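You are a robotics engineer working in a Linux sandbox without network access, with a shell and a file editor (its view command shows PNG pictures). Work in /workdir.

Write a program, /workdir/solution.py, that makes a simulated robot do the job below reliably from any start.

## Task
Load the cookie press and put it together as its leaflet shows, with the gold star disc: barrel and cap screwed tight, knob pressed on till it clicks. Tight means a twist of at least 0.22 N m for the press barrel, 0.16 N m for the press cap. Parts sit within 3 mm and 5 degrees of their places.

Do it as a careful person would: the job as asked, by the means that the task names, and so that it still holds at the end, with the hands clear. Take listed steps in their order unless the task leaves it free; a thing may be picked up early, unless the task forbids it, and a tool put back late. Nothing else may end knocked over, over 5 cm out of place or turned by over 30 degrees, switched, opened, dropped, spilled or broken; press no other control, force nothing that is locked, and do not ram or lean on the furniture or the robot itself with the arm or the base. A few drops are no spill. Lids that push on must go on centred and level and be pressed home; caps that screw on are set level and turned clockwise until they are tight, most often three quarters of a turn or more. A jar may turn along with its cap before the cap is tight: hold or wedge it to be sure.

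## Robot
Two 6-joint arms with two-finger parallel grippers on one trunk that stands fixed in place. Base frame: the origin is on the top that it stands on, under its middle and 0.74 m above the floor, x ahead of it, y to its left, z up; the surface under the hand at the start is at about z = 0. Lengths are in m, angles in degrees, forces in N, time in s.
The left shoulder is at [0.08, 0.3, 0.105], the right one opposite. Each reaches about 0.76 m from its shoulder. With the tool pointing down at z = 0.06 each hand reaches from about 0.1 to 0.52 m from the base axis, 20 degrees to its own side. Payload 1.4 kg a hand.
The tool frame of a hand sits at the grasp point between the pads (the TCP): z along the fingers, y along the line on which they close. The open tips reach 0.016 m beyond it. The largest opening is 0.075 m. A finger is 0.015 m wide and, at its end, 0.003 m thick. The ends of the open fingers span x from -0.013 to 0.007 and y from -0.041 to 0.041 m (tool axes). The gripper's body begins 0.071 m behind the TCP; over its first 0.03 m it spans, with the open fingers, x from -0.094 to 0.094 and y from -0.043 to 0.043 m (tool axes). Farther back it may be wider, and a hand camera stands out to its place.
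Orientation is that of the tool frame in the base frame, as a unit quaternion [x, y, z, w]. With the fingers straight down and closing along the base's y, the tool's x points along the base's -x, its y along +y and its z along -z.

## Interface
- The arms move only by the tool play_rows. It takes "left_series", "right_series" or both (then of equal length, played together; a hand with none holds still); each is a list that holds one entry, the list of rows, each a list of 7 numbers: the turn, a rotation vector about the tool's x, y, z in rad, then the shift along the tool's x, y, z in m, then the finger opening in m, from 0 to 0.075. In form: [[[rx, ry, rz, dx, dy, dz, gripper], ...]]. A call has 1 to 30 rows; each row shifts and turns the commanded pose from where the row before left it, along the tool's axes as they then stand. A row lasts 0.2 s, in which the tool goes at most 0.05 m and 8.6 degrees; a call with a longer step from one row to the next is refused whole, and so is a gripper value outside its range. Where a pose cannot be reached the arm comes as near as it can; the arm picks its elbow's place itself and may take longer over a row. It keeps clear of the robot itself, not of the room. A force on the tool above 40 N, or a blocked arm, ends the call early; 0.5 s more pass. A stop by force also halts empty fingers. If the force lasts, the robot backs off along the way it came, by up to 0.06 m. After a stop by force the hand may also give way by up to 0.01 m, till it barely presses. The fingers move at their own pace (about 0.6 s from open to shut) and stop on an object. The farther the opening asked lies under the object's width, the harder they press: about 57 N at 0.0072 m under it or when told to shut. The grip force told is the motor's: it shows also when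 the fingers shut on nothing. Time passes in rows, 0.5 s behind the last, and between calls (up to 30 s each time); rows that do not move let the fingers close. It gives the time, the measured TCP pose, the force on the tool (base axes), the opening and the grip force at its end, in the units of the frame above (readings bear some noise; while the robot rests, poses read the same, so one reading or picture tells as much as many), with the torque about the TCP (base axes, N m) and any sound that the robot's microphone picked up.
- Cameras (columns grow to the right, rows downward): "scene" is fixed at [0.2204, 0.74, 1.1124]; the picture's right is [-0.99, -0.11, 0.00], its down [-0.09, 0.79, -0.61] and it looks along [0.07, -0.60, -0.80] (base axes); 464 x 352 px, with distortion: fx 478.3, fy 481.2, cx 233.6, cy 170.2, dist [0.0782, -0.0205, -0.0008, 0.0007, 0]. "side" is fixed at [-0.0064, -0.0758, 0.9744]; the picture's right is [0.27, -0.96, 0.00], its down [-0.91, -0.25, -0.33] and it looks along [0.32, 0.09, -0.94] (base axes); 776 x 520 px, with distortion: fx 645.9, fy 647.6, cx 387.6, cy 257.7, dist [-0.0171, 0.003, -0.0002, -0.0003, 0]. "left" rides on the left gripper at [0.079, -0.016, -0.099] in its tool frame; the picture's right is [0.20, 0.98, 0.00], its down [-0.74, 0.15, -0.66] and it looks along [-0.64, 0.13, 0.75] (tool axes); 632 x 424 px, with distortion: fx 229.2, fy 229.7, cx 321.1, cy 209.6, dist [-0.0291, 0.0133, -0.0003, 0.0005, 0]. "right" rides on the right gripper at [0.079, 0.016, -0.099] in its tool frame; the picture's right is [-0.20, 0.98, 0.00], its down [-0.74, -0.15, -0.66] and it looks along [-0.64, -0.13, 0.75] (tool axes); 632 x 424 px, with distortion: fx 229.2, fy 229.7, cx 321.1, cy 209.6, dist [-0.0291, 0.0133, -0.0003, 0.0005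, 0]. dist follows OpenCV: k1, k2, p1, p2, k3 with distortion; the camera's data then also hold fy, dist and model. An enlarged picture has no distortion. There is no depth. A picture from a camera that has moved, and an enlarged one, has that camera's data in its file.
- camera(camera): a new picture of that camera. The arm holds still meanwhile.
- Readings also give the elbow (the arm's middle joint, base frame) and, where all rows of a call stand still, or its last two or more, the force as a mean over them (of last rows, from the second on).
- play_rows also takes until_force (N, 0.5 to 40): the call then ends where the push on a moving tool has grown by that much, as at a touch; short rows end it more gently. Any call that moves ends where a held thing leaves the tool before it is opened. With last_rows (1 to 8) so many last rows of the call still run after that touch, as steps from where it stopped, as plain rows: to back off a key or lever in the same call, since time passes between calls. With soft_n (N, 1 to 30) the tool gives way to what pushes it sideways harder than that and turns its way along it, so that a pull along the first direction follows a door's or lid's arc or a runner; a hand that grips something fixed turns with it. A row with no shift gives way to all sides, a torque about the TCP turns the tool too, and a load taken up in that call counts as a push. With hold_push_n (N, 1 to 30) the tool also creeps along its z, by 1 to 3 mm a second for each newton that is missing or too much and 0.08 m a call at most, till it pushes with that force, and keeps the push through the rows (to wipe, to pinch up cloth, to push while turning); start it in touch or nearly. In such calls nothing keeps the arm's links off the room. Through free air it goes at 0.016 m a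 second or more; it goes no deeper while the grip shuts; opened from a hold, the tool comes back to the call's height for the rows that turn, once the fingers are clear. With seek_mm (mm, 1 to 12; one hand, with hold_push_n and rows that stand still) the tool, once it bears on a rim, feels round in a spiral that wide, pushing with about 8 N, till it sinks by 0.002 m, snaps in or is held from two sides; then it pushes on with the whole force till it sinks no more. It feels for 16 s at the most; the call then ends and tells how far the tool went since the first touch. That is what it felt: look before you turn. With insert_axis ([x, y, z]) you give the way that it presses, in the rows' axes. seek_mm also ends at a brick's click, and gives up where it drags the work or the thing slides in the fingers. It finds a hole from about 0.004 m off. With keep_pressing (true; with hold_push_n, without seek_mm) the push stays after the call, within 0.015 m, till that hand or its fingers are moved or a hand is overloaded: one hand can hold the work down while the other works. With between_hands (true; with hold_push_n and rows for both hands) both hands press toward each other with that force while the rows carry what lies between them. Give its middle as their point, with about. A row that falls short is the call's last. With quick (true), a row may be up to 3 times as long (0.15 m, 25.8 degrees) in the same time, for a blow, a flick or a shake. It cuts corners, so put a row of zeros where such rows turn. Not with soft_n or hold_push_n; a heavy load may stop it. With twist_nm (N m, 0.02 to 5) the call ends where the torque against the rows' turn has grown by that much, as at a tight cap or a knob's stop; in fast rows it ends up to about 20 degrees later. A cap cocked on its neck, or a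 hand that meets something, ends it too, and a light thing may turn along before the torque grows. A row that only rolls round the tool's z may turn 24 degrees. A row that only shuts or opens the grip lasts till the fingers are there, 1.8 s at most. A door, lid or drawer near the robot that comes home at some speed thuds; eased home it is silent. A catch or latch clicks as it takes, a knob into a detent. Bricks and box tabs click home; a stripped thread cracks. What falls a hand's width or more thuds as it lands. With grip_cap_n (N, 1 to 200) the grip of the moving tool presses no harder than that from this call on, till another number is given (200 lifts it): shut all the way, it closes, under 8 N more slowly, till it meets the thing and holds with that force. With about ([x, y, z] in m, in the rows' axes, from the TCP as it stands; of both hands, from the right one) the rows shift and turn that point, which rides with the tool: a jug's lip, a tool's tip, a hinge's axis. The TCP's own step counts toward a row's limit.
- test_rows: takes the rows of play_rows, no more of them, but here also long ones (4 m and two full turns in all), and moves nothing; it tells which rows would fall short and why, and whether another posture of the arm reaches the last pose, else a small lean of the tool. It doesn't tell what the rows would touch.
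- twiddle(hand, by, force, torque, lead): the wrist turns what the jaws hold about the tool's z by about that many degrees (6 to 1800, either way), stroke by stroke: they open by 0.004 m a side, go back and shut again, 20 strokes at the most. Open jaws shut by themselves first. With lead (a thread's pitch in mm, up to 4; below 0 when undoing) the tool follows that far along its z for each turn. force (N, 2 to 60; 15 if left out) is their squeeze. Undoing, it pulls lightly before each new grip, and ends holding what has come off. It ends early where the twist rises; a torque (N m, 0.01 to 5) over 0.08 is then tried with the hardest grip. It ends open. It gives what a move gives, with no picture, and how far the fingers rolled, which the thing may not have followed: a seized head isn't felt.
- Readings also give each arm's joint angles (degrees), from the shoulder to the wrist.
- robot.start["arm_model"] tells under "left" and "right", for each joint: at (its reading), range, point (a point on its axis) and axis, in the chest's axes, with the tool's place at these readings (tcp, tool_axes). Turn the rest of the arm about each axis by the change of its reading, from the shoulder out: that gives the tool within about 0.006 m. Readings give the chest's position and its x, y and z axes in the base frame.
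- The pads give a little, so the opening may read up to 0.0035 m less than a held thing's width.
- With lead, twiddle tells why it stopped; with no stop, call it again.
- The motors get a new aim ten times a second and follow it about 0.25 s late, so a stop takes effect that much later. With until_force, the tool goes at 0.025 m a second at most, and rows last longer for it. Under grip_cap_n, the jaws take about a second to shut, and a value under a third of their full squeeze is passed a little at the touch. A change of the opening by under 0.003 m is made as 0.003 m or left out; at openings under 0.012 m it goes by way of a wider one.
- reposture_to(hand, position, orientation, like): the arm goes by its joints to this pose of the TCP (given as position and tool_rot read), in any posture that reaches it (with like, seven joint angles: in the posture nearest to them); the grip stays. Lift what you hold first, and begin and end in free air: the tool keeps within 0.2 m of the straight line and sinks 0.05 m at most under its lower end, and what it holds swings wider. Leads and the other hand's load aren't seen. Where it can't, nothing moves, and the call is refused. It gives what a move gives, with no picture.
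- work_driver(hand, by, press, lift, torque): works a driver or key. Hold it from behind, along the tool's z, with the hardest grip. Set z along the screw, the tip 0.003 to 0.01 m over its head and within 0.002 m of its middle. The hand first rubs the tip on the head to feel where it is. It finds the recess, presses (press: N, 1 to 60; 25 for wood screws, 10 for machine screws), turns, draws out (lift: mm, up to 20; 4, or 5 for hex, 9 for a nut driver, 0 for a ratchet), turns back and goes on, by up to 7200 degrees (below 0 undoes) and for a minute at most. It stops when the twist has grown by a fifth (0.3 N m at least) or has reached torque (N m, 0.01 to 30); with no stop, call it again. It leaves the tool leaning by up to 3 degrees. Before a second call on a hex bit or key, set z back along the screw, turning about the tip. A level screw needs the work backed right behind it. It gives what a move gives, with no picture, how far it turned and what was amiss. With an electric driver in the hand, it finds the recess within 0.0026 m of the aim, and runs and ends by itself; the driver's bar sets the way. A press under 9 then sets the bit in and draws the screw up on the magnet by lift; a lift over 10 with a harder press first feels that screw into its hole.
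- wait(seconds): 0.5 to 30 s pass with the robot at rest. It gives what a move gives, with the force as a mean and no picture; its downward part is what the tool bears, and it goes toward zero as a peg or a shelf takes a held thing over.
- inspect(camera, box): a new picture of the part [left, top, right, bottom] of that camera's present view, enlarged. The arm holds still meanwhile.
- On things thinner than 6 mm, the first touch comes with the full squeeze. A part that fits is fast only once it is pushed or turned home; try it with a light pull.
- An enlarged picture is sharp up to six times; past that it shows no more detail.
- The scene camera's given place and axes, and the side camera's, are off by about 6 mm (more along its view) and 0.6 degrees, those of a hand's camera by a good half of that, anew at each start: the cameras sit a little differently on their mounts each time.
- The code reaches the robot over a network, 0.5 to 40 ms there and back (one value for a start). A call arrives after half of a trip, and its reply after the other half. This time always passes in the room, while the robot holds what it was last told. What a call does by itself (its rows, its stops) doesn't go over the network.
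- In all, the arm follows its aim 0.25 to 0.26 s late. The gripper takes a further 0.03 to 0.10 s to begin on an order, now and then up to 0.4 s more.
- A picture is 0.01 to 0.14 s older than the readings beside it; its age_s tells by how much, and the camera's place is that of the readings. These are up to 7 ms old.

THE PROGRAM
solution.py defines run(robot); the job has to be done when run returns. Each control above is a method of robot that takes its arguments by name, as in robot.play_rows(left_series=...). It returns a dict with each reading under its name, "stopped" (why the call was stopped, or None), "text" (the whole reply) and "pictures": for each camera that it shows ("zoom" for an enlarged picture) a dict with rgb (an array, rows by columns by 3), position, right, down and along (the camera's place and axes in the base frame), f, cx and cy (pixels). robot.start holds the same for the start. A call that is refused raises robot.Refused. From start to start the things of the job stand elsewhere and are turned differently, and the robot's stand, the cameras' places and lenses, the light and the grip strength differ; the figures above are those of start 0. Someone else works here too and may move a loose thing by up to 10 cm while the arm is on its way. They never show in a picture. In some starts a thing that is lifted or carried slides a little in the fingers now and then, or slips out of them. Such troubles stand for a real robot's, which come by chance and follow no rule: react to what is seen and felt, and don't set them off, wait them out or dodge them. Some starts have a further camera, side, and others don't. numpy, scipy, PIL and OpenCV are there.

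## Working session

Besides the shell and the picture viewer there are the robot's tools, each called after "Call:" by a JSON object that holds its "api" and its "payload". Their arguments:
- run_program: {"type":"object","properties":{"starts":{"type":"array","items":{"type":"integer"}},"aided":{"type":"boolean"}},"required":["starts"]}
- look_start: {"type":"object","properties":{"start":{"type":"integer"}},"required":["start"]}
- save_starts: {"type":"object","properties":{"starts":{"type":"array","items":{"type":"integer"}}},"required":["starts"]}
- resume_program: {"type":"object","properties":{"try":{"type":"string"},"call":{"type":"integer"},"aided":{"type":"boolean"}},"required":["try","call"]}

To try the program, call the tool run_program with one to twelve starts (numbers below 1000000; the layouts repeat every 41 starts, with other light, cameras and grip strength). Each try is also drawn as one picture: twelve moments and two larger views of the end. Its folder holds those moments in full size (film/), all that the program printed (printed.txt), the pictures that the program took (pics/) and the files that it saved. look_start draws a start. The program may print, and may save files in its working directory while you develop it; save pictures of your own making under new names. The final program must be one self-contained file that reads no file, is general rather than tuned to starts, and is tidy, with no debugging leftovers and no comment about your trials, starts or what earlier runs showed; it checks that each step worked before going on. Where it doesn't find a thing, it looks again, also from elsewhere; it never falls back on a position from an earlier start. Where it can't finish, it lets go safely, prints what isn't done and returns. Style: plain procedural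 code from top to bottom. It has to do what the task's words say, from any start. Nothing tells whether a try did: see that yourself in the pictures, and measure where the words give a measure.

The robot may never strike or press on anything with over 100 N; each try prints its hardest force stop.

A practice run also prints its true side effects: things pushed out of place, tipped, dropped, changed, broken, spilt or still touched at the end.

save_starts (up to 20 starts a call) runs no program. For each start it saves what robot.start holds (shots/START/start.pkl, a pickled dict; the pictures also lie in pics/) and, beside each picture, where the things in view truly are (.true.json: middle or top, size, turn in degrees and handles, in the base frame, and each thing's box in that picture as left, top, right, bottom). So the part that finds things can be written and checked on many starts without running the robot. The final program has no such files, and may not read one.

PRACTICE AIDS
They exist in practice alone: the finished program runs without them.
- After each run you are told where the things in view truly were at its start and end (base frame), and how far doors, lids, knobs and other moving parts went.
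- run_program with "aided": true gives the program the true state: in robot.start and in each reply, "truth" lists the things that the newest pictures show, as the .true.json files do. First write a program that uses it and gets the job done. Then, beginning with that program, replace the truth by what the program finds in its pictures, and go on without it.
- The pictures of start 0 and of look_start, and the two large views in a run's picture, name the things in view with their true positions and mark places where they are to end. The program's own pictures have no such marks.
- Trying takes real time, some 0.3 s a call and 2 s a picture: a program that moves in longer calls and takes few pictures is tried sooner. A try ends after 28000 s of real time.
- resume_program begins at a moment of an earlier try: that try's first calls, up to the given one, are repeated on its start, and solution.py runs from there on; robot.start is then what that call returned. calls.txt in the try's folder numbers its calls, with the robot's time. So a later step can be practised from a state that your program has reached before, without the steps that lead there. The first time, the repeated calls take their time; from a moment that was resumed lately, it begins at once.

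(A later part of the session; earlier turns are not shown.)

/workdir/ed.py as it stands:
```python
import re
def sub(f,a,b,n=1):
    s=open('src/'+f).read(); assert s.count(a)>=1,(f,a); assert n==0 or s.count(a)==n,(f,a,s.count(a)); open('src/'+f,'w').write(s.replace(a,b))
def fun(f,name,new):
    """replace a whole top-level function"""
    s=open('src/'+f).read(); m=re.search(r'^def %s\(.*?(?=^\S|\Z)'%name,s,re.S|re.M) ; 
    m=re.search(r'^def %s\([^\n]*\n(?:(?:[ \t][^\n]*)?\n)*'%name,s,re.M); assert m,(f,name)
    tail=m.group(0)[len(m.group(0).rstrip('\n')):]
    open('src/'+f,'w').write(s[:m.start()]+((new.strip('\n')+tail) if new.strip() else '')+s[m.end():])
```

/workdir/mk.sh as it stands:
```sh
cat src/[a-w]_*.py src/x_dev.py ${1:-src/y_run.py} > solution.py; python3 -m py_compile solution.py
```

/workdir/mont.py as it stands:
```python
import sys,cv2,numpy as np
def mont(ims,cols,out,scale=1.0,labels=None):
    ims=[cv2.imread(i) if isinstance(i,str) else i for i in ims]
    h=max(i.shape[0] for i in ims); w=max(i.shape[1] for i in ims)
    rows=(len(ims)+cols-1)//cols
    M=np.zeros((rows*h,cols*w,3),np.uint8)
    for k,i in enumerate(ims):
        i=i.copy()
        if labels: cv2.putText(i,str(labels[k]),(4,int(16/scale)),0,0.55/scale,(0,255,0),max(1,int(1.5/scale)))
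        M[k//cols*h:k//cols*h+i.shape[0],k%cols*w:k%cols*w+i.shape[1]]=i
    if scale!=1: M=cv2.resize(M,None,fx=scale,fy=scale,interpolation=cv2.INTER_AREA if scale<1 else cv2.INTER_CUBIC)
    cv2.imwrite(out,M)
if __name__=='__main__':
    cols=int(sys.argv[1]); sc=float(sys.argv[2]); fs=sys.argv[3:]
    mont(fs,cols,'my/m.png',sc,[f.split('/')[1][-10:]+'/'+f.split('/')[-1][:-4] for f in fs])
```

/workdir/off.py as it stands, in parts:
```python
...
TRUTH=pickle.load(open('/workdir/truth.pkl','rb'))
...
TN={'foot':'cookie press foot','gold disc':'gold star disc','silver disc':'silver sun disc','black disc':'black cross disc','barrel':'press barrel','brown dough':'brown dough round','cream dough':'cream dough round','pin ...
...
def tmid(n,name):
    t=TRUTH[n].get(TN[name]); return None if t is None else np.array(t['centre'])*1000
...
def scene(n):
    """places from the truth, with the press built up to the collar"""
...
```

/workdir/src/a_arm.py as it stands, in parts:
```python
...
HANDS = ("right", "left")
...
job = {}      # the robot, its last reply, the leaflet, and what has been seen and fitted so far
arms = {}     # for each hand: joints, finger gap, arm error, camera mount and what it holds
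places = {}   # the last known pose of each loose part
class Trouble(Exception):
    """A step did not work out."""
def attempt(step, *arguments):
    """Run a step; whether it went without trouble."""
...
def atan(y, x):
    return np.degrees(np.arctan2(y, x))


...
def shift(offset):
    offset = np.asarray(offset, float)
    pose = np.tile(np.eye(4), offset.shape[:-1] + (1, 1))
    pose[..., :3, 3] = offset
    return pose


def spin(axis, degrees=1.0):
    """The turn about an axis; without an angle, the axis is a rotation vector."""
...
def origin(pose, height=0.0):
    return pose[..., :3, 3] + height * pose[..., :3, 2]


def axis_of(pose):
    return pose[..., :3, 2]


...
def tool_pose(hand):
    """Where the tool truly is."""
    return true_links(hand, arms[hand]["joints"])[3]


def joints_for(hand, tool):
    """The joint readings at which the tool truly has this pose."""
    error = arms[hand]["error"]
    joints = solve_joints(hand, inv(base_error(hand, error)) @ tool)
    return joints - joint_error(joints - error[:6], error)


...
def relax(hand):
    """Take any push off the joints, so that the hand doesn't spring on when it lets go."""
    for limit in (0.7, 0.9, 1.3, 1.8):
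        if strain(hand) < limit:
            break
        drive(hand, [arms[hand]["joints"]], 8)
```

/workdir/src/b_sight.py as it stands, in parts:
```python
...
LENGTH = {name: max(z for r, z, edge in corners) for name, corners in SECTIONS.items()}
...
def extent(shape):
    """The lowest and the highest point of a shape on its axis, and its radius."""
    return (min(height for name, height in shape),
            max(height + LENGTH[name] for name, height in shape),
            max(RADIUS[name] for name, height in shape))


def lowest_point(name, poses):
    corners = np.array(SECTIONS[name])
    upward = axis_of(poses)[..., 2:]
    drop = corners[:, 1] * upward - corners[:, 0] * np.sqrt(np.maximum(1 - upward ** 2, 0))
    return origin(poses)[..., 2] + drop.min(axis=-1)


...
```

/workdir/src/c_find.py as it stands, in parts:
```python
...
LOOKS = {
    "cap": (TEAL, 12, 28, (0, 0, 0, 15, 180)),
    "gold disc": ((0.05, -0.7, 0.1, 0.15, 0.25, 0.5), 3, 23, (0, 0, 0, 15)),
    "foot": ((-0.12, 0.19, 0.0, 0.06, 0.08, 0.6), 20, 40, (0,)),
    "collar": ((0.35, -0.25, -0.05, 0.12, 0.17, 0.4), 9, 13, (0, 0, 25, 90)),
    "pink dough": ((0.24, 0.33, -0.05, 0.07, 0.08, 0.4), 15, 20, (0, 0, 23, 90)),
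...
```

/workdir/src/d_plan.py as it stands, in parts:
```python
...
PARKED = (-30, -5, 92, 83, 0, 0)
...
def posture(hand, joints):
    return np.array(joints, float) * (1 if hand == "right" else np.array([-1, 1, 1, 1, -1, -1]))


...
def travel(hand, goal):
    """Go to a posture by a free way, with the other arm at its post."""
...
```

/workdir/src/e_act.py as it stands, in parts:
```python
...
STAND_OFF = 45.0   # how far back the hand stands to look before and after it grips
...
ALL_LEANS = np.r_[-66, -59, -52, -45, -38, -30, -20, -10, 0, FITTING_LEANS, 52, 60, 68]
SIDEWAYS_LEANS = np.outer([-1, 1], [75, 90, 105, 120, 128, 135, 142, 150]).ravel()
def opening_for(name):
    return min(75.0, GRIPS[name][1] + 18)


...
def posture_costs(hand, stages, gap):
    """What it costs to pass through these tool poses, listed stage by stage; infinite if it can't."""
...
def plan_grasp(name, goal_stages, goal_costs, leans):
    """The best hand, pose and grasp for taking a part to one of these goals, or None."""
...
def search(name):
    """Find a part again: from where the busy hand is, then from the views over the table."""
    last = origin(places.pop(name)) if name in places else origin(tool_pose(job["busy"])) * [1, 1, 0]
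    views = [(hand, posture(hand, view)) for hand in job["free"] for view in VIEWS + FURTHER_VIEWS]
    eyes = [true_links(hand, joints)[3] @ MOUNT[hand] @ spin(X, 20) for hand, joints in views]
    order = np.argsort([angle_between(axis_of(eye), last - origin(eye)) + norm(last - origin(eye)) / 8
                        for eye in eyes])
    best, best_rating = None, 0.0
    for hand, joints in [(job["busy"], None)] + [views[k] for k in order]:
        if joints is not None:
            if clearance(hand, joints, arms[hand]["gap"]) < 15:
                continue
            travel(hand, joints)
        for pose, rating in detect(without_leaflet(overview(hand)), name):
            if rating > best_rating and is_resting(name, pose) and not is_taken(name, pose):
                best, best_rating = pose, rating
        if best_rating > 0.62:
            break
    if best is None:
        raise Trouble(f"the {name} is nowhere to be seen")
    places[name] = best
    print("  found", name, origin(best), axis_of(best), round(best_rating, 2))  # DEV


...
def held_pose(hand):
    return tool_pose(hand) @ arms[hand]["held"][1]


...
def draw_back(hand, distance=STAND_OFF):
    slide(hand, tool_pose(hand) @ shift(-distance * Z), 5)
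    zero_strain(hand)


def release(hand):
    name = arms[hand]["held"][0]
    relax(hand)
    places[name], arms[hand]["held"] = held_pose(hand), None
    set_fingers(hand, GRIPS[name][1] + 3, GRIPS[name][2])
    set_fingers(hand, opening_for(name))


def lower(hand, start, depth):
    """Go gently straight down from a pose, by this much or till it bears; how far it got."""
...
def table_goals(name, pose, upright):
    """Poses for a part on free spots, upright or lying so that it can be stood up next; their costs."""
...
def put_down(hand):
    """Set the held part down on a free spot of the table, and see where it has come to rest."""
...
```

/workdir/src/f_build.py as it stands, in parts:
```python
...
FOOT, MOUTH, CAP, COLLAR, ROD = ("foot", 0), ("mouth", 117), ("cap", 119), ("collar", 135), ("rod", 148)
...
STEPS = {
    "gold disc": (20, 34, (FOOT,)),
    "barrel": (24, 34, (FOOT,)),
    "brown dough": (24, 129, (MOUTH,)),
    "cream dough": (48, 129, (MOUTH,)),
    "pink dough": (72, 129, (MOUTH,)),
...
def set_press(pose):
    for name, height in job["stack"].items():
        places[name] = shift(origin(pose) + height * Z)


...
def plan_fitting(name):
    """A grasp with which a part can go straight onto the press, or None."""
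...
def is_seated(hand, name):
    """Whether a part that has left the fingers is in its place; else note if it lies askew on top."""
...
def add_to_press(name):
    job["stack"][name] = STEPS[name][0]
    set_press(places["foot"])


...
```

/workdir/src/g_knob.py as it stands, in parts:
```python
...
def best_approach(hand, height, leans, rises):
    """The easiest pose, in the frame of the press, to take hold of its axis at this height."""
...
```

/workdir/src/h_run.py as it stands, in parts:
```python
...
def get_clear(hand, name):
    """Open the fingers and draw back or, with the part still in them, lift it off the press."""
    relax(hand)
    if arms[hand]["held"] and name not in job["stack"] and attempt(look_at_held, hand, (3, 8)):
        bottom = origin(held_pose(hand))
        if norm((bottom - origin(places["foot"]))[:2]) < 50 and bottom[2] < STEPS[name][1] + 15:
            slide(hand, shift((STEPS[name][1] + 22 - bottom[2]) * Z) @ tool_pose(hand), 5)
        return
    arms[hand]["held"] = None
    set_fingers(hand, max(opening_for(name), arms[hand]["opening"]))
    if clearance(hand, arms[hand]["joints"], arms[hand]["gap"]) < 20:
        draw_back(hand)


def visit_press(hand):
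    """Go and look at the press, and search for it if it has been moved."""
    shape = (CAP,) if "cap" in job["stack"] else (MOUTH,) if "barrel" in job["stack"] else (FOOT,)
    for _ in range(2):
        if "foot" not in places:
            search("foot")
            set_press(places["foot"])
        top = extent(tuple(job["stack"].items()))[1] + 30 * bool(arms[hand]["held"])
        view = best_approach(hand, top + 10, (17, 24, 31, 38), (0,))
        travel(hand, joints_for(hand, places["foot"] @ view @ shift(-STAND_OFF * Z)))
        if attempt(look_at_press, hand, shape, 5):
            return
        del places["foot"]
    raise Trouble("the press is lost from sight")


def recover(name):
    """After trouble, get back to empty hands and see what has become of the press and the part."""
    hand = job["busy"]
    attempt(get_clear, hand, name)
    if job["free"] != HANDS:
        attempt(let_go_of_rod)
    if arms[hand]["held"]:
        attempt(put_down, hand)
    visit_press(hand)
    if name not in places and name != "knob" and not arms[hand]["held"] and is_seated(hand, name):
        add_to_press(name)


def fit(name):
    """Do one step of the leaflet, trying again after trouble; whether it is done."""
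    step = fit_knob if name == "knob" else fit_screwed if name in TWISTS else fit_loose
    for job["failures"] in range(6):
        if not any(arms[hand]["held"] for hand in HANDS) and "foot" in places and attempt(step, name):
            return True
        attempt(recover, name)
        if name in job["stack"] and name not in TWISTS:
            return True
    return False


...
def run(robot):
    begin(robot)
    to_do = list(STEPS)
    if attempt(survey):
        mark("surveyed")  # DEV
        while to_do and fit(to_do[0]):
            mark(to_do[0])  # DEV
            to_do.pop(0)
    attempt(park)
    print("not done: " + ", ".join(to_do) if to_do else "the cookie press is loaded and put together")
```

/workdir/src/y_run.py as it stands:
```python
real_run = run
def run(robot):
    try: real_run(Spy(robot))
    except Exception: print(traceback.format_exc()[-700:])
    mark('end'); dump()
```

```bash
cd /workdir; python3 - <<'EOF'
from ed import *
fun('h_run.py','visit_press','''
def is_at_press(hand):
    return norm((origin(tool_pose(hand)) - origin(places["foot"]))[:2]) < 80


def find_press():
    search("foot")
    set_press(places["foot"])


def check_press(hand):
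    """Make sure of where the press stands, and search for it if it has been moved."""
    shape = (CAP,) if "cap" in job["stack"] else (MOUTH,) if "barrel" in job["stack"] else (FOOT,)
    if attempt(look_at_press, hand, shape, 5):
        return True
    find_press()
    return False


def visit_press(hand):
    for _ in range(2):
        view = best_approach(hand, extent(tuple(job["stack"].items()))[1] + 10, (17, 24, 31, 38), (0,))
        travel(hand, joints_for(hand, places["foot"] @ view @ shift(-STAND_OFF * Z)))
        if check_press(hand):
            return
    raise Trouble("the press is lost from sight")
''')
sub('h_run.py','''norm((bottom - origin(places["foot"]))[:2]) < 50 and bottom[2] < STEPS[name][1] + 15:''','''is_at_press(hand) and bottom[2] < STEPS[name][1] + 15:''')
fun('h_run.py','recover','''
def recover(name):
    """After trouble, get back to empty hands and see what has become of the press and the part."""
    hand = job["busy"]
    attempt(get_clear, hand, name)
    if job["free"] != HANDS:
        attempt(let_go_of_rod)
    if arms[hand]["held"]:
        if is_at_press(hand):
            check_press(hand)
        put_down(hand)
    if name not in places or is_at_press(hand):
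        visit_press(hand)
    if name not in places and name not in job["stack"] and is_seated(hand, name):
        add_to_press(name)
        if name == "knob":  # it sits on the pin, but has not clicked
            del job["stack"][name]
''')
sub('h_run.py',' and "foot" in places and attempt(step, name)',' and attempt(step, name)')
fun('h_run.py','park','''
def let_go(hand):
    """Lower what the hand holds till it bears on something, and open the fingers."""
    relax(hand)
    lower(hand, tool_pose(hand), max(lowest_point(arms[hand]["held"][0], held_pose(hand)), 0) + 4)
    release(hand)
    draw_back(hand)


def park(hand):
    if arms[hand]["held"]:
        attempt(let_go, hand)
    job["busy"], arms[hand]["post"] = hand, posture(hand, PARKED)
    travel(hand, arms[hand]["post"])
''')
sub('h_run.py','''    if attempt(survey):
''','''    if attempt(survey) and ("foot" in places or attempt(find_press)):
        set_press(places["foot"])
''')
sub('h_run.py','''    attempt(park)
''','''    for hand in sorted(HANDS, key=lambda hand: hand != job["busy"]):
        attempt(park, hand)
''')
sub('e_act.py','''    last = origin(places.pop(name)) if name in places else origin(tool_pose(job["busy"])) * [1, 1, 0]
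''','''    last = origin(places.get(name, tool_pose(job["busy"]))) * [1, 1, 0]
    if name != "foot":
        places.pop(name, None)
''')
EOF
sh mk.sh
cat > feas.py <<'EOF'
from off import *
import builtins
def print(*a):
    if not str(a[0]).startswith('  plan'): builtins.print(*a,flush=True)
def full(n):
    scene(n); T=TRUTH[n]; foot=places['foot']; job['stack']={'foot':0}; places.clear()
    for k in LOOKS:
        t=T.get(TN[k])
        if t is None: continue
        P=shift(tmid(n,k))@spin(Z,t['yaw'])
        if k=='barrel': P=P@spin(Y,92)
        places[k]=P@shift(-LENGTH[k]/2*Z)
        if k in ('plunger','knob') or 'dough' in k: places[k]=shift(max(0,-lowest_point(k,places[k]))*Z)@places[k]
    places['foot']=foot
def solve(name):
    """simulate the chain of regrasps"""
    log=[]
    for _ in range(4):
        if plan_fitting(name): return log+['fit']
        for upright, leans in ((True, ALL_LEANS), (False, SIDEWAYS_LEANS)):
            goals,costs=table_goals(name,places[name],upright); st=[shift(2*Z)@goals,shift(STAND_OFF*Z)@goals]
            plan=plan_grasp(name,st,costs,leans)
            if plan: break
        else: return log+['NONE']
        hand,pose,grasp=plan; keep=places.pop(name)
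        goals, costs = map(np.concatenate, zip(*(table_goals(name, pose, u) for u in (True, False))))
        tools=[shift(h*Z)@goals@grasp for h in (STAND_OFF,2)]
        c=costs+posture_costs(hand,[*tools,tools[1]@shift(-STAND_OFF*Z)],opening_for(name))+6*tools[1][:,2,1]**2
        places[name]=goals[c.argmin()]; log.append((hand[0],round(atan(grasp[0,2],-grasp[2,2])),origin(places[name]).round().astype(int)[:2].tolist(),round(axis_of(places[name])[2],1)))
    return log+['LOOP']
if __name__=='__main__':
  for n in range(int(sys.argv[1]),int(sys.argv[2])):
    for flip in (0,180):
        full(n); t=time.time()
        if 'barrel' not in places: continue
        m=origin(places['barrel'],52.5); places['barrel']=shift(m)@spin(Z,flip)@shift(-m)@places['barrel']
        print(n,flip,m.round(),axis_of(places['barrel']).round(1),solve('barrel'),'%.1fs'%(time.time()-t))
EOF
(python3 feas.py 0 16 > f1.txt 2>&1 &); python3 feas.py 16 31 > f2.txt 2>&1; sleep 10; cat f1.txt f2.txt
```

```text
  plan barrel ('right', [21.0, -9.0, 144.0, 1.0, 18.0, 18.0], -45, 92) -1.8
  plan barrel ('right', [-14.0, -4.0, 116.0, 45.0, 3.0, 5.0], 24, 92) 2.7
0 0 [ 426. -222.   36.] [-1.   0.1 -0. ] [('r', -45, [360, -380], np.float64(1.0)), 'fit'] 0.7s
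  plan barrel None inf
  plan barrel ('right', [12.0, 18.0, 106.0, 29.0, 7.0, 14.0], 120, 92) 8.1
  plan barrel ('left', [-49.0, -10.0, 144.0, 17.0, 42.0, 36.0], -45, 92) -0.2
  plan barrel ('right', [70.0, -3.0, 114.0, 45.0, -5.0, -8.0], 24, 92) 3.0
0 180 [ 426. -222.   36.] [ 1.  -0.1 -0. ] [('r', 120, [151, -52], np.float64(-0.0)), ('l', -45, [160, 0], np.float64(1.0)), 'fit'] 1.0s
  plan barrel ('right', [-17.0, 22.0, 113.0, 65.0, 26.0, -49.0], 60, 92) -1.7
  plan barrel ('right', [-22.0, -2.0, 113.0, 44.0, -0.0, -2.0], 24, 92) 2.7
1 0 [ 221. -490.   26.] [ 0.8  0.6 -0. ] [('r', 60, [360, -420], np.float64(1.0)), 'fit'] 0.4s
  plan barrel ('right', [-85.0, 18.0, 118.0, 62.0, -26.0, 54.0], 60, 92) -1.7
  plan barrel ('right', [-22.0, -2.0, 113.0, 44.0, -0.0, -2.0], 24, 92) 2.7
1 180 [ 221. -490.   26.] [-0.8 -0.6 -0. ] [('r', 60, [360, -420], np.float64(1.0)), 'fit'] 0.5s
  plan barrel None inf
  plan barrel ('right', [0.0, 35.0, 80.0, 52.0, -1.0, -6.0], 105, 92) 8.1
  plan barrel ('right', [14.0, 26.0, 102.0, 54.0, 24.0, -86.0], 68, 92) -2.6
  plan barrel ('right', [-19.0, 1.0, 113.0, 35.0, 1.0, 0.0], 31, 92) 2.6
2 0 [ 451. -303.   26.] [ 1.   0.1 -0. ] [('r', 105, [449, -412], np.float64(-0.0)), ('r', 68, [400, -420], np.float64(1.0)), 'fit'] 1.0s
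  plan barrel ('right', [3.0, -3.0, 138.0, 4.0, 6.0, -9.0], -52, 92) -0.6
  plan barrel ('right', [-9.0, 6.0, 108.0, 35.0, 1.0, 1.0], 31, 92) 2.6
2 180 [ 451. -303.   26.] [-1.  -0.1 -0. ] [('r', -52, [440, -360], np.float64(1.0)), 'fit'] 0.5s
  plan barrel ('right', [39.0, 36.0, 88.0, 61.0, 31.0, -79.0], 60, 92) -3.3
  plan barrel ('right', [-13.0, -6.0, 119.0, 36.0, 4.0, 6.0], 31, 92) 2.8
3 0 [ 459. -190.   34.] [-0.5  0.9 -0. ] [('r', 60, [380, -380], np.float64(1.0)), 'fit'] 0.7s
  plan barrel ('right', [-6.0, 40.0, 80.0, 59.0, -31.0, 51.0], 68, 92) -2.0
  plan barrel ('right', [-9.0, 6.0, 108.0, 35.0, 1.0, 1.0], 31, 92) 2.6
3 180 [ 459. -190.   34.] [ 0.5 -0.9 -0. ] [('r', 68, [440, -360], np.float64(1.0)), 'fit'] 0.4s
  plan barrel ('right', [36.0, -21.0, 143.0, 41.0, 29.0, 20.0], -66, 80) 2.8
  plan barrel ('right', [-14.0, -10.0, 123.0, 36.0, 3.0, 5.0], 31, 92) 2.9
4 0 [ 282. -243.   35.] [-1.  -0.1 -0. ] [('r', -66, [360, -380], np.float64(1.0)), 'fit'] 0.4s
  plan barrel None inf
  plan barrel ('right', [13.0, -0.0, 124.0, 43.0, 1.0, 5.0], 105, 92) 7.2
  plan barrel ('left', [-48.0, 0.0, 141.0, 18.0, 28.0, -111.0], 60, 92) -0.6
  plan barrel ('left', [-73.0, 5.0, 106.0, 45.0, 4.0, 6.0], 24, 92) 2.9
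4 180 [ 282. -243.   35.] [ 1.   0.1 -0. ] [('r', 105, [134, -85], np.float64(-0.0)), ('l', 60, [160, -40], np.float64(1.0)), 'fit'] 1.4s
  plan barrel ('right', [-35.0, 35.0, 92.0, 62.0, -32.0, 55.0], 60, 92) -3.3
  plan barrel ('right', [-22.0, -2.0, 113.0, 44.0, -0.0, -2.0], 24, 92) 2.6
5 0 [ 418. -356.   30.] [-0.1 -1.  -0. ] [('r', 60, [360, -420], np.float64(1.0)), 'fit'] 0.4s
  plan barrel ('right', [16.0, 25.0, 104.0, 51.0, 26.0, -68.0], 68, 92) -2.4
  plan barrel ('right', [-17.0, 15.0, 95.0, 46.0, 1.0, 2.0], 24, 92) 2.5
5 180 [ 418. -356.   30.] [ 0.1  1.  -0. ] [('r', 68, [440, -420], np.float64(1.0)), 'fit'] 0.5s
  plan barrel ('right', [29.0, 5.0, 135.0, 48.0, -32.0, 77.0], 60, 92) -2.7
  plan barrel ('right', [70.0, -3.0, 114.0, 45.0, -5.0, -8.0], 24, 92) 3.1
6 0 [159. -56.  26.] [ 0.6 -0.8 -0. ] [('r', 60, [160, 0], np.float64(1.0)), 'fit'] 0.6s
  plan barrel ('right', [90.0, 29.0, 97.0, 72.0, 14.0, -38.0], 68, 92) -1.0
  plan barrel ('right', [69.0, -7.0, 118.0, 45.0, -5.0, -10.0], 24, 92) 3.1
6 180 [159. -56.  26.] [-0.6  0.8 -0. ] [('r', 68, [160, -20], np.float64(1.0)), 'fit'] 0.6s
  plan barrel ('right', [-37.0, 19.0, 117.0, 44.0, -32.0, 91.0], 60, 92) -2.4
  plan barrel ('right', [-16.0, 19.0, 89.0, 47.0, 2.0, 3.0], 24, 92) 2.7
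7 0 [ 420. -360.   26.] [-0.6 -0.8 -0. ] [('r', 60, [460, -420], np.float64(1.0)), 'fit'] 0.4s
  plan barrel None inf
  plan barrel ('right', [-10.0, 20.0, 104.0, 42.0, -25.0, -59.0], 120, 92) 10.8
  plan barrel ('right', [-51.0, 26.0, 106.0, 60.0, -29.0, 66.0], 60, 92) -2.9
  plan barrel ('right', [-16.0, 19.0, 89.0, 47.0, 2.0, 3.0], 24, 92) 2.7
7 180 [ 420. -360.   26.] [ 0.6  0.8 -0. ] [('r', 120, [386, -375], np.float64(-0.0)), ('r', 60, [460, -420], np.float64(1.0)), 'fit'] 0.8s
  plan barrel None inf
  plan barrel ('right', [24.0, 21.0, 100.0, 54.0, 9.0, -41.0], 90, 92) 8.0
  plan barrel ('right', [-57.0, 11.0, 127.0, 46.0, -31.0, 82.0], 60, 92) -2.9
  plan barrel ('right', [-23.0, -6.0, 117.0, 45.0, -1.0, -3.0], 24, 92) 2.8
8 0 [ 379. -244.   36.] [ 0.4  0.9 -0. ] [('r', 90, [380, -386], np.float64(-0.0)), ('r', 60, [340, -420], np.float64(1.0)), 'fit'] 1.1s
  plan barrel ('right', [-25.0, 10.0, 131.0, 39.0, -40.0, 90.0], 52, 92) -3.6
  plan barrel ('right', [-23.0, -6.0, 117.0, 45.0, -1.0, -3.0], 24, 92) 2.8
8 180 [ 379. -244.   36.] [-0.4 -0.9 -0. ] [('r', 52, [340, -420], np.float64(1.0)), 'fit'] 0.6s
  plan barrel ('right', [86.0, 4.0, 135.0, 67.0, 18.0, -34.0], 60, 92) -2.6
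  plan barrel ('right', [-18.0, 11.0, 100.0, 45.0, 1.0, 1.0], 24, 92) 2.5
9 0 [ 169. -229.   32.] [-0.6  0.8 -0. ] [('r', 60, [420, -420], np.float64(1.0)), 'fit'] 0.6s
  plan barrel ('right', [-19.0, 5.0, 134.0, 67.0, -19.0, 33.0], 60, 92) -2.8
  plan barrel ('right', [-18.0, 11.0, 100.0, 45.0, 1.0, 1.0], 24, 92) 2.5
9 180 [ 169. -229.   32.] [ 0.6 -0.8 -0. ] [('r', 60, [420, -420], np.float64(1.0)), 'fit'] 0.4s
  plan barrel None inf
  plan barrel ('right', [-13.0, 3.0, 134.0, 72.0, -14.0, -45.0], -105, 68) 19.4
  plan barrel ('right', [37.0, -5.0, 139.0, 42.0, -25.0, 97.0], 68, 92) -2.0
  plan barrel ('left', [0.0, -4.0, 117.0, 35.0, -0.0, -0.0], 31, 92) 2.8
10 0 [ 169. -303.   26.] [-0.9 -0.4 -0. ] [('r', -105, [134, 5], np.float64(-0.0)), ('r', 68, [400, 300], np.float64(1.0)), 'fit'] 0.8s
  plan barrel ('right', [13.0, 11.0, 125.0, 69.0, 4.0, -10.0], 68, 92) -1.1
  plan barrel ('left', [-72.0, -1.0, 114.0, 35.0, 5.0, 6.0], 31, 92) 3.1
10 180 [ 169. -303.   26.] [ 0.9  0.4 -0. ] [('r', 68, [160, -40], np.float64(1.0)), 'fit'] 0.5s
  plan barrel ('right', [-32.0, 28.0, 100.0, 72.0, -17.0, 16.0], 68, 92) -2.3
  plan barrel ('right', [-19.0, 7.0, 105.0, 45.0, 1.0, 0.0], 24, 92) 2.6
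11 0 [ 284. -349.   30.] [ 0.6 -0.8 -0. ] [('r', 68, [400, -420], np.float64(1.0)), 'fit'] 0.3s
  plan barrel ('right', [6.0, -11.0, 136.0, 50.0, 27.0, 55.0], -66, 80) 2.4
  plan barrel ('right', [-24.0, -10.0, 120.0, 45.0, 3.0, 5.0], 24, 92) 2.9
11 180 [ 284. -349.   30.] [-0.6  0.8 -0. ] [('r', -66, [320, -420], np.float64(1.0)), 'fit'] 0.5s
  plan barrel None inf
  plan barrel ('right', [1.0, 23.0, 99.0, 31.0, -15.0, -48.0], 120, 68) 10.8
  plan barrel ('left', [-55.0, -3.0, 139.0, 11.0, 39.0, 30.0], -45, 92) -0.5
  plan barrel ('right', [69.0, -12.0, 121.0, 45.0, -1.0, -1.0], 24, 92) 3.1
12 0 [ 495. -289.   32.] [ 0.6  0.8 -0. ] [('r', 120, [151, -92], np.float64(-0.0)), ('l', -45, [160, -40], np.float64(1.0)), 'fit'] 1.0s
  plan barrel ('right', [-15.0, 18.0, 111.0, 26.0, -42.0, -56.0], -45, 92) -1.0
  plan barrel ('right', [69.0, -12.0, 121.0, 45.0, -1.0, -1.0], 24, 92) 3.1
12 180 [ 495. -289.   32.] [-0.6 -0.8 -0. ] [('r', -45, [160, -40], np.float64(1.0)), 'fit'] 0.6s
  plan barrel ('left', [-40.0, 25.0, 99.0, 26.0, 16.0, 24.0], -59, 92) -0.4
  plan barrel ('left', [-70.0, -3.0, 114.0, 45.0, 5.0, 8.0], 24, 92) 3.0
13 0 [407. -51.  26.] [-0.4  0.9 -0. ] [('l', -59, [160, 0], np.float64(1.0)), 'fit'] 0.6s
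  plan barrel ('right', [15.0, 38.0, 84.0, 62.0, -24.0, 83.0], 68, 92) -2.3
  plan barrel ('left', [-70.0, -3.0, 114.0, 45.0, 5.0, 8.0], 24, 92) 3.0
13 180 [407. -51.  26.] [ 0.4 -0.9 -0. ] [('r', 68, [160, 0], np.float64(1.0)), 'fit'] 0.6s
  plan barrel ('right', [-12.0, 24.0, 103.0, 20.0, 25.0, 34.0], -52, 92) 0.5
  plan barrel ('right', [-26.0, -7.0, 117.0, 53.0, 2.0, 3.0], 17, 92) 3.1
14 0 [ 522. -477.   26.] [-0.6  0.8 -0. ] [('r', -52, [300, -420], np.float64(1.0)), 'fit'] 0.4s
  plan barrel None inf
  plan barrel ('right', [-24.0, 41.0, 74.0, 36.0, 6.0, 30.0], 120, 92) 11.2
  plan barrel ('right', [-57.0, 16.0, 116.0, 59.0, -21.0, 61.0], 68, 92) -2.1
  plan barrel ('left', [4.0, -6.0, 118.0, 45.0, 2.0, 4.0], 24, 92) 3.0
14 180 [ 522. -477.   26.] [ 0.6 -0.8 -0. ] [('r', 120, [326, -375], np.float64(-0.0)), ('r', 68, [360, 320], np.float64(1.0)), 'fit'] 0.7s
  plan barrel ('right', [-8.0, 37.0, 92.0, 55.0, -40.0, 85.0], 52, 92) -4.0
  plan barrel ('right', [-9.0, 6.0, 108.0, 35.0, 1.0, 1.0], 31, 92) 2.6
15 0 [ 470. -172.   36.] [-0.1 -1.  -0. ] [('r', 52, [440, -360], np.float64(1.0)), 'fit'] 0.7s
  plan barrel ('right', [37.0, 49.0, 64.0, 69.0, 31.0, -45.0], 68, 92) -1.6
  plan barrel ('right', [-9.0, 6.0, 108.0, 35.0, 1.0, 1.0], 31, 92) 2.6
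15 180 [ 470. -172.   36.] [ 0.1  1.  -0. ] [('r', 68, [440, -360], np.float64(1.0)), 'fit'] 0.5s
  plan barrel None inf
  plan barrel ('left', [-58.0, 57.0, 48.0, 40.0, -23.0, -62.0], 128, 68) 16.5
  plan barrel ('left', [49.0, 23.0, 112.0, 60.0, 30.0, -44.0], 60, 92) -3.8
  plan barrel ('left', [14.0, 4.0, 107.0, 44.0, 1.0, 3.0], 24, 92) 2.7
16 0 [ 403. -204.   26.] [ 1.   0.1 -0. ] [('l', 128, [329, 328], np.float64(-0.0)), ('l', 60, [400, 380], np.float64(1.0)), 'fit'] 0.9s
  plan barrel ('right', [28.0, -7.0, 140.0, 11.0, 22.0, 13.0], -52, 92) 0.1
  plan barrel ('right', [-16.0, 19.0, 89.0, 47.0, 2.0, 3.0], 24, 92) 2.7
16 180 [ 403. -204.   26.] [-1.  -0.1 -0. ] [('r', -52, [460, -420], np.float64(1.0)), 'fit'] 0.5s
  plan barrel ('right', [-40.0, 33.0, 92.0, 66.0, -24.0, 42.0], 68, 92) -1.0
  plan barrel ('right', [-18.0, 11.0, 100.0, 45.0, 1.0, 1.0], 24, 92) 2.5
17 0 [ 370. -395.   31.] [ 0.1 -1.  -0. ] [('r', 68, [420, -420], np.float64(1.0)), 'fit'] 0.3s
  plan barrel ('right', [10.0, 14.0, 117.0, 51.0, 24.0, -83.0], 68, 92) -1.1
  plan barrel ('right', [-22.0, -2.0, 113.0, 44.0, -0.0, -2.0], 24, 92) 2.6
17 180 [ 370. -395.   31.] [-0.1  1.  -0. ] [('r', 68, [360, -420], np.float64(1.0)), 'fit'] 0.6s
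  plan barrel ('right', [50.0, 5.0, 127.0, 17.0, -28.0, -38.0], -52, 92) -0.6
  plan barrel ('left', [-70.0, -3.0, 114.0, 45.0, 5.0, 8.0], 24, 92) 3.0
18 0 [241.  51.  26.] [ 0.1 -1.  -0. ] [('r', -52, [160, 0], np.float64(1.0)), 'fit'] 0.5s
  plan barrel ('left', [-33.0, -8.0, 139.0, 27.0, 37.0, 40.0], -52, 92) -0.2
  plan barrel ('left', [-72.0, 1.0, 110.0, 44.0, 4.0, 7.0], 24, 92) 3.0
18 180 [241.  51.  26.] [-0.1  1.  -0. ] [('l', -52, [160, -20], np.float64(1.0)), 'fit'] 0.5s
  plan barrel ('left', [-51.0, 49.0, 63.0, 30.0, 14.0, 69.0], -66, 92) 3.5
  plan barrel ('left', [-5.0, -17.0, 128.0, 38.0, -3.0, -4.0], 31, 92) 3.2
19 0 [ 425. -209.   30.] [ 0.5  0.9 -0. ] [('l', -66, [340, 280], np.float64(1.0)), 'fit'] 0.4s
  plan barrel ('right', [-10.0, 17.0, 115.0, 49.0, -26.0, 111.0], 68, 92) -1.4
  plan barrel ('left', [-5.0, -17.0, 128.0, 38.0, -3.0, -4.0], 31, 92) 3.2
19 180 [ 425. -209.   30.] [-0.5 -0.9 -0. ] [('r', 68, [340, 280], np.float64(1.0)), 'fit'] 0.4s
  plan barrel ('left', [-42.0, 49.0, 64.0, 33.0, 37.0, 55.0], -45, 92) -0.4
  plan barrel ('right', [69.0, -12.0, 121.0, 45.0, -1.0, -1.0], 24, 92) 3.2
20 0 [ 427. -183.   32.] [ 0.3  1.  -0. ] [('l', -45, [160, -40], np.float64(1.0)), 'fit'] 0.7s
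  plan barrel ('right', [-5.0, 17.0, 113.0, 45.0, -24.0, 101.0], 68, 92) -2.1
  plan barrel ('left', [1.0, -31.0, 136.0, 46.0, -10.0, -17.0], 31, 92) 3.5
20 180 [ 427. -183.   32.] [-0.3 -1.  -0. ] [('r', 68, [280, 320], np.float64(1.0)), 'fit'] 0.4s
  plan barrel ('left', [-34.0, 37.0, 83.0, 62.0, 48.0, 92.0], -45, 80) 0.8
  plan barrel ('right', [72.0, -1.0, 114.0, 35.0, -5.0, -6.0], 31, 92) 3.1
21 0 [337. -35.  26.] [ 0.6  0.8 -0. ] [('l', -45, [160, 40], np.float64(1.0)), 'fit'] 0.5s
  plan barrel ('right', [39.0, -4.0, 137.0, 7.0, -11.0, -12.0], -52, 92) -0.7
  plan barrel ('right', [-18.0, -9.0, 122.0, 36.0, 1.0, 2.0], 31, 92) 2.8
21 180 [337. -35.  26.] [-0.6 -0.8 -0. ] [('r', -52, [360, -400], np.float64(1.0)), 'fit'] 0.4s
  plan barrel ('right', [31.0, 8.0, 124.0, 62.0, 19.0, -53.0], 68, 92) -1.9
  plan barrel ('left', [4.0, -6.0, 118.0, 45.0, 2.0, 4.0], 24, 92) 2.9
22 0 [ 274. -317.   34.] [ 0.1  1.  -0. ] [('r', 68, [360, 320], np.float64(1.0)), 'fit'] 0.7s
  plan barrel ('right', [-45.0, 22.0, 118.0, 69.0, -29.0, 42.0], 52, 92) -2.6
  plan barrel ('right', [73.0, 5.0, 106.0, 45.0, -4.0, -6.0], 24, 92) 2.9
22 180 [ 274. -317.   34.] [-0.1 -1.  -0. ] [('r', 52, [160, 40], np.float64(1.0)), 'fit'] 0.6s
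  plan barrel ('right', [-30.0, 17.0, 115.0, 70.0, 13.0, -30.0], 68, 92) -2.1
  plan barrel ('left', [-11.0, -20.0, 133.0, 31.0, 12.0, 15.0], 38, 92) 3.6
23 0 [ 164. -453.   34.] [ 1.   0.1 -0. ] [('r', 68, [340, 220], np.float64(1.0)), 'fit'] 0.3s
  plan barrel ('right', [-117.0, -1.0, 144.0, 59.0, -34.0, 54.0], 52, 92) -2.0
  plan barrel ('left', [-11.0, -20.0, 133.0, 31.0, 12.0, 15.0], 38, 92) 3.6
23 180 [ 164. -453.   34.] [-1.  -0.1 -0. ] [('r', 52, [340, 220], np.float64(1.0)), 'fit'] 0.4s
  plan barrel ('right', [34.0, 38.0, 82.0, 61.0, 26.0, -65.0], 68, 92) -2.5
  plan barrel ('right', [-17.0, 9.0, 104.0, 36.0, 2.0, 2.0], 31, 92) 2.5
24 0 [ 463. -205.   35.] [-0.2  1.  -0. ] [('r', 68, [440, -420], np.float64(1.0)), 'fit'] 0.5s
  plan barrel ('right', [2.0, 26.0, 92.0, 56.0, -28.0, -99.0], -66, 92) 1.7
  plan barrel ('right', [-22.0, -8.0, 121.0, 36.0, -1.0, -2.0], 31, 92) 2.8
24 180 [ 463. -205.   35.] [ 0.2 -1.  -0. ] [('r', -66, [360, -420], np.float64(1.0)), 'fit'] 0.4s
  plan barrel ('right', [-32.0, 37.0, 88.0, 67.0, -32.0, 51.0], 60, 92) -2.4
  plan barrel ('right', [69.0, -12.0, 121.0, 45.0, -1.0, -1.0], 24, 92) 3.1
25 0 [ 417. -344.   35.] [ 0. -1. -0.] [('r', 60, [160, -40], np.float64(1.0)), 'fit'] 0.5s
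  plan barrel ('right', [20.0, 32.0, 96.0, 64.0, 30.0, -69.0], 60, 92) -2.4
  plan barrel ('right', [69.0, -12.0, 121.0, 45.0, -1.0, -1.0], 24, 92) 3.1
25 180 [ 417. -344.   35.] [-0.  1. -0.] [('r', 60, [160, -40], np.float64(1.0)), 'fit'] 0.8s
  plan barrel ('right', [-10.0, 43.0, 75.0, 72.0, -30.0, 29.0], 68, 92) -1.4
  plan barrel ('right', [-9.0, 12.0, 99.0, 45.0, 1.0, 1.0], 24, 92) 2.5
26 0 [ 415. -230.   36.] [ 0.7 -0.7 -0. ] [('r', 68, [440, -360], np.float64(1.0)), 'fit'] 0.3s
  plan barrel ('right', [39.0, 13.0, 121.0, 41.0, 32.0, -97.0], 60, 92) -2.9
  plan barrel ('right', [-9.0, 12.0, 99.0, 45.0, 1.0, 1.0], 24, 92) 2.5
26 180 [ 415. -230.   36.] [-0.7  0.7 -0. ] [('r', 60, [440, -360], np.float64(1.0)), 'fit'] 0.8s
  plan barrel ('right', [76.0, 29.0, 98.0, 69.0, 25.0, -13.0], 68, 92) -1.3
  plan barrel ('right', [-19.0, 7.0, 105.0, 45.0, 1.0, 0.0], 24, 92) 2.5
27 0 [215. -97.  29.] [-0.1  1.  -0. ] [('r', 68, [400, -420], np.float64(1.0)), 'fit'] 0.5s
  plan barrel ('right', [11.0, -13.0, 150.0, 40.0, -32.0, 96.0], 60, 92) -2.1
  plan barrel ('right', [69.0, -7.0, 118.0, 45.0, -5.0, -10.0], 24, 92) 3.0
27 180 [215. -97.  29.] [ 0.1 -1.  -0. ] [('r', 60, [160, -20], np.float64(1.0)), 'fit'] 0.6s
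  plan barrel ('right', [-61.0, -10.0, 143.0, 24.0, -43.0, -46.0], -45, 92) 0.4
  plan barrel ('right', [65.0, -20.0, 127.0, 48.0, -3.0, -5.0], 24, 92) 3.2
28 0 [ 307. -472.   26.] [-1.  0. -0.] [('r', -45, [160, -80], np.float64(1.0)), 'fit'] 0.5s
  plan barrel None inf
  plan barrel ('right', [-31.0, 15.0, 109.0, 45.0, -6.0, -28.0], 105, 92) 8.0
  plan barrel ('left', [-59.0, 3.0, 133.0, 7.0, 36.0, 25.0], -45, 92) -0.6
  plan barrel ('right', [65.0, -20.0, 127.0, 48.0, -3.0, -5.0], 24, 92) 3.2
28 180 [ 307. -472.   26.] [ 1. -0. -0.] [('r', 105, [151, -132], np.float64(-0.0)), ('l', -45, [160, -80], np.float64(1.0)), 'fit'] 1.0s
  plan barrel ('left', [-61.0, 28.0, 99.0, 27.0, 42.0, 53.0], -45, 92) -0.8
  plan barrel ('left', [-73.0, 3.0, 110.0, 35.0, 4.0, 5.0], 31, 92) 3.1
29 0 [ 183. -169.   26.] [ 0.6  0.8 -0. ] [('l', -45, [160, -60], np.float64(1.0)), 'fit'] 0.6s
  plan barrel None inf
  plan barrel ('left', [-77.0, 37.0, 78.0, 37.0, 15.0, 46.0], 120, 92) 9.2
  plan barrel ('right', [32.0, -7.0, 141.0, 45.0, -25.0, 92.0], 68, 92) -2.2
  plan barrel ('left', [5.0, -13.0, 125.0, 37.0, 2.0, 4.0], 31, 92) 2.9
29 180 [ 183. -169.   26.] [-0.6 -0.8 -0. ] [('l', 120, [134, -15], np.float64(-0.0)), ('r', 68, [360, 320], np.float64(1.0)), 'fit'] 1.0s
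  plan barrel ('right', [56.0, 10.0, 117.0, 71.0, -23.0, -108.0], -66, 92) 3.2
  plan barrel ('right', [-14.0, 4.0, 107.0, 44.0, -1.0, -3.0], 24, 92) 2.6
30 0 [131. -78.  26.] [ 1.  -0.3 -0. ] [('r', -66, [400, -380], np.float64(1.0)), 'fit'] 0.3s
  plan barrel None inf
  plan barrel ('right', [83.0, -5.0, 129.0, 53.0, -14.0, -80.0], 105, 92) 9.9
  plan barrel ('right', [-42.0, 25.0, 108.0, 54.0, -31.0, 76.0], 60, 92) -2.8
  plan barrel ('right', [-9.0, 12.0, 99.0, 45.0, 1.0, 1.0], 24, 92) 2.5
30 180 [131. -78.  26.] [-1.   0.3 -0. ] [('r', 105, [426, -335], np.float64(-0.0)), ('r', 60, [440, -360], np.float64(1.0)), 'fit'] 1.1s
```

```bash
cd /workdir && ls && wc -l src/*.py && cat mk.sh && sh mk.sh && wc -l solution.py
```

```text
__pycache__
a3.py
a4.py
cal1.py
cal2.py
cal3.py
cal4.py
cover.py
e1.py
e2.py
e3.py
e4.py
e5.py
e6.py
e7.py
e8.py
ed.py
emap.py
f1.txt
f2.txt
feas.py
fing.py
fing2.py
fit0.py
lag1.py
lag2.py
lag3.py
lib0.py
mk.sh
mont.py
my
off.py
pics
pics.py
runs
shape1.py
shape2.py
shots
solution.py
src
start0
t1.py
t10.py
t11.py
t12.py
t13.py
t14.py
t15.py
t16.py
t17.py
t18.py
t19.py
t2.py
t20.py
t21.py
t22.py
t3.py
t4.py
t5.py
t6.py
t7.py
t8.py
t9.py
tab.py
tab2.py
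trace.py
truth.pkl
  266 src/a_arm.py
  313 src/b_sight.py
  262 src/c_find.py
  220 src/d_plan.py
  264 src/e_act.py
  258 src/f_build.py
   93 src/g_knob.py
  102 src/h_run.py
   44 src/x_dev.py
    5 src/y_run.py
 1827 total
cat src/[a-w]_*.py src/x_dev.py ${1:-src/y_run.py} > solution.py; python3 -m py_compile solution.py
1827 solution.py
```

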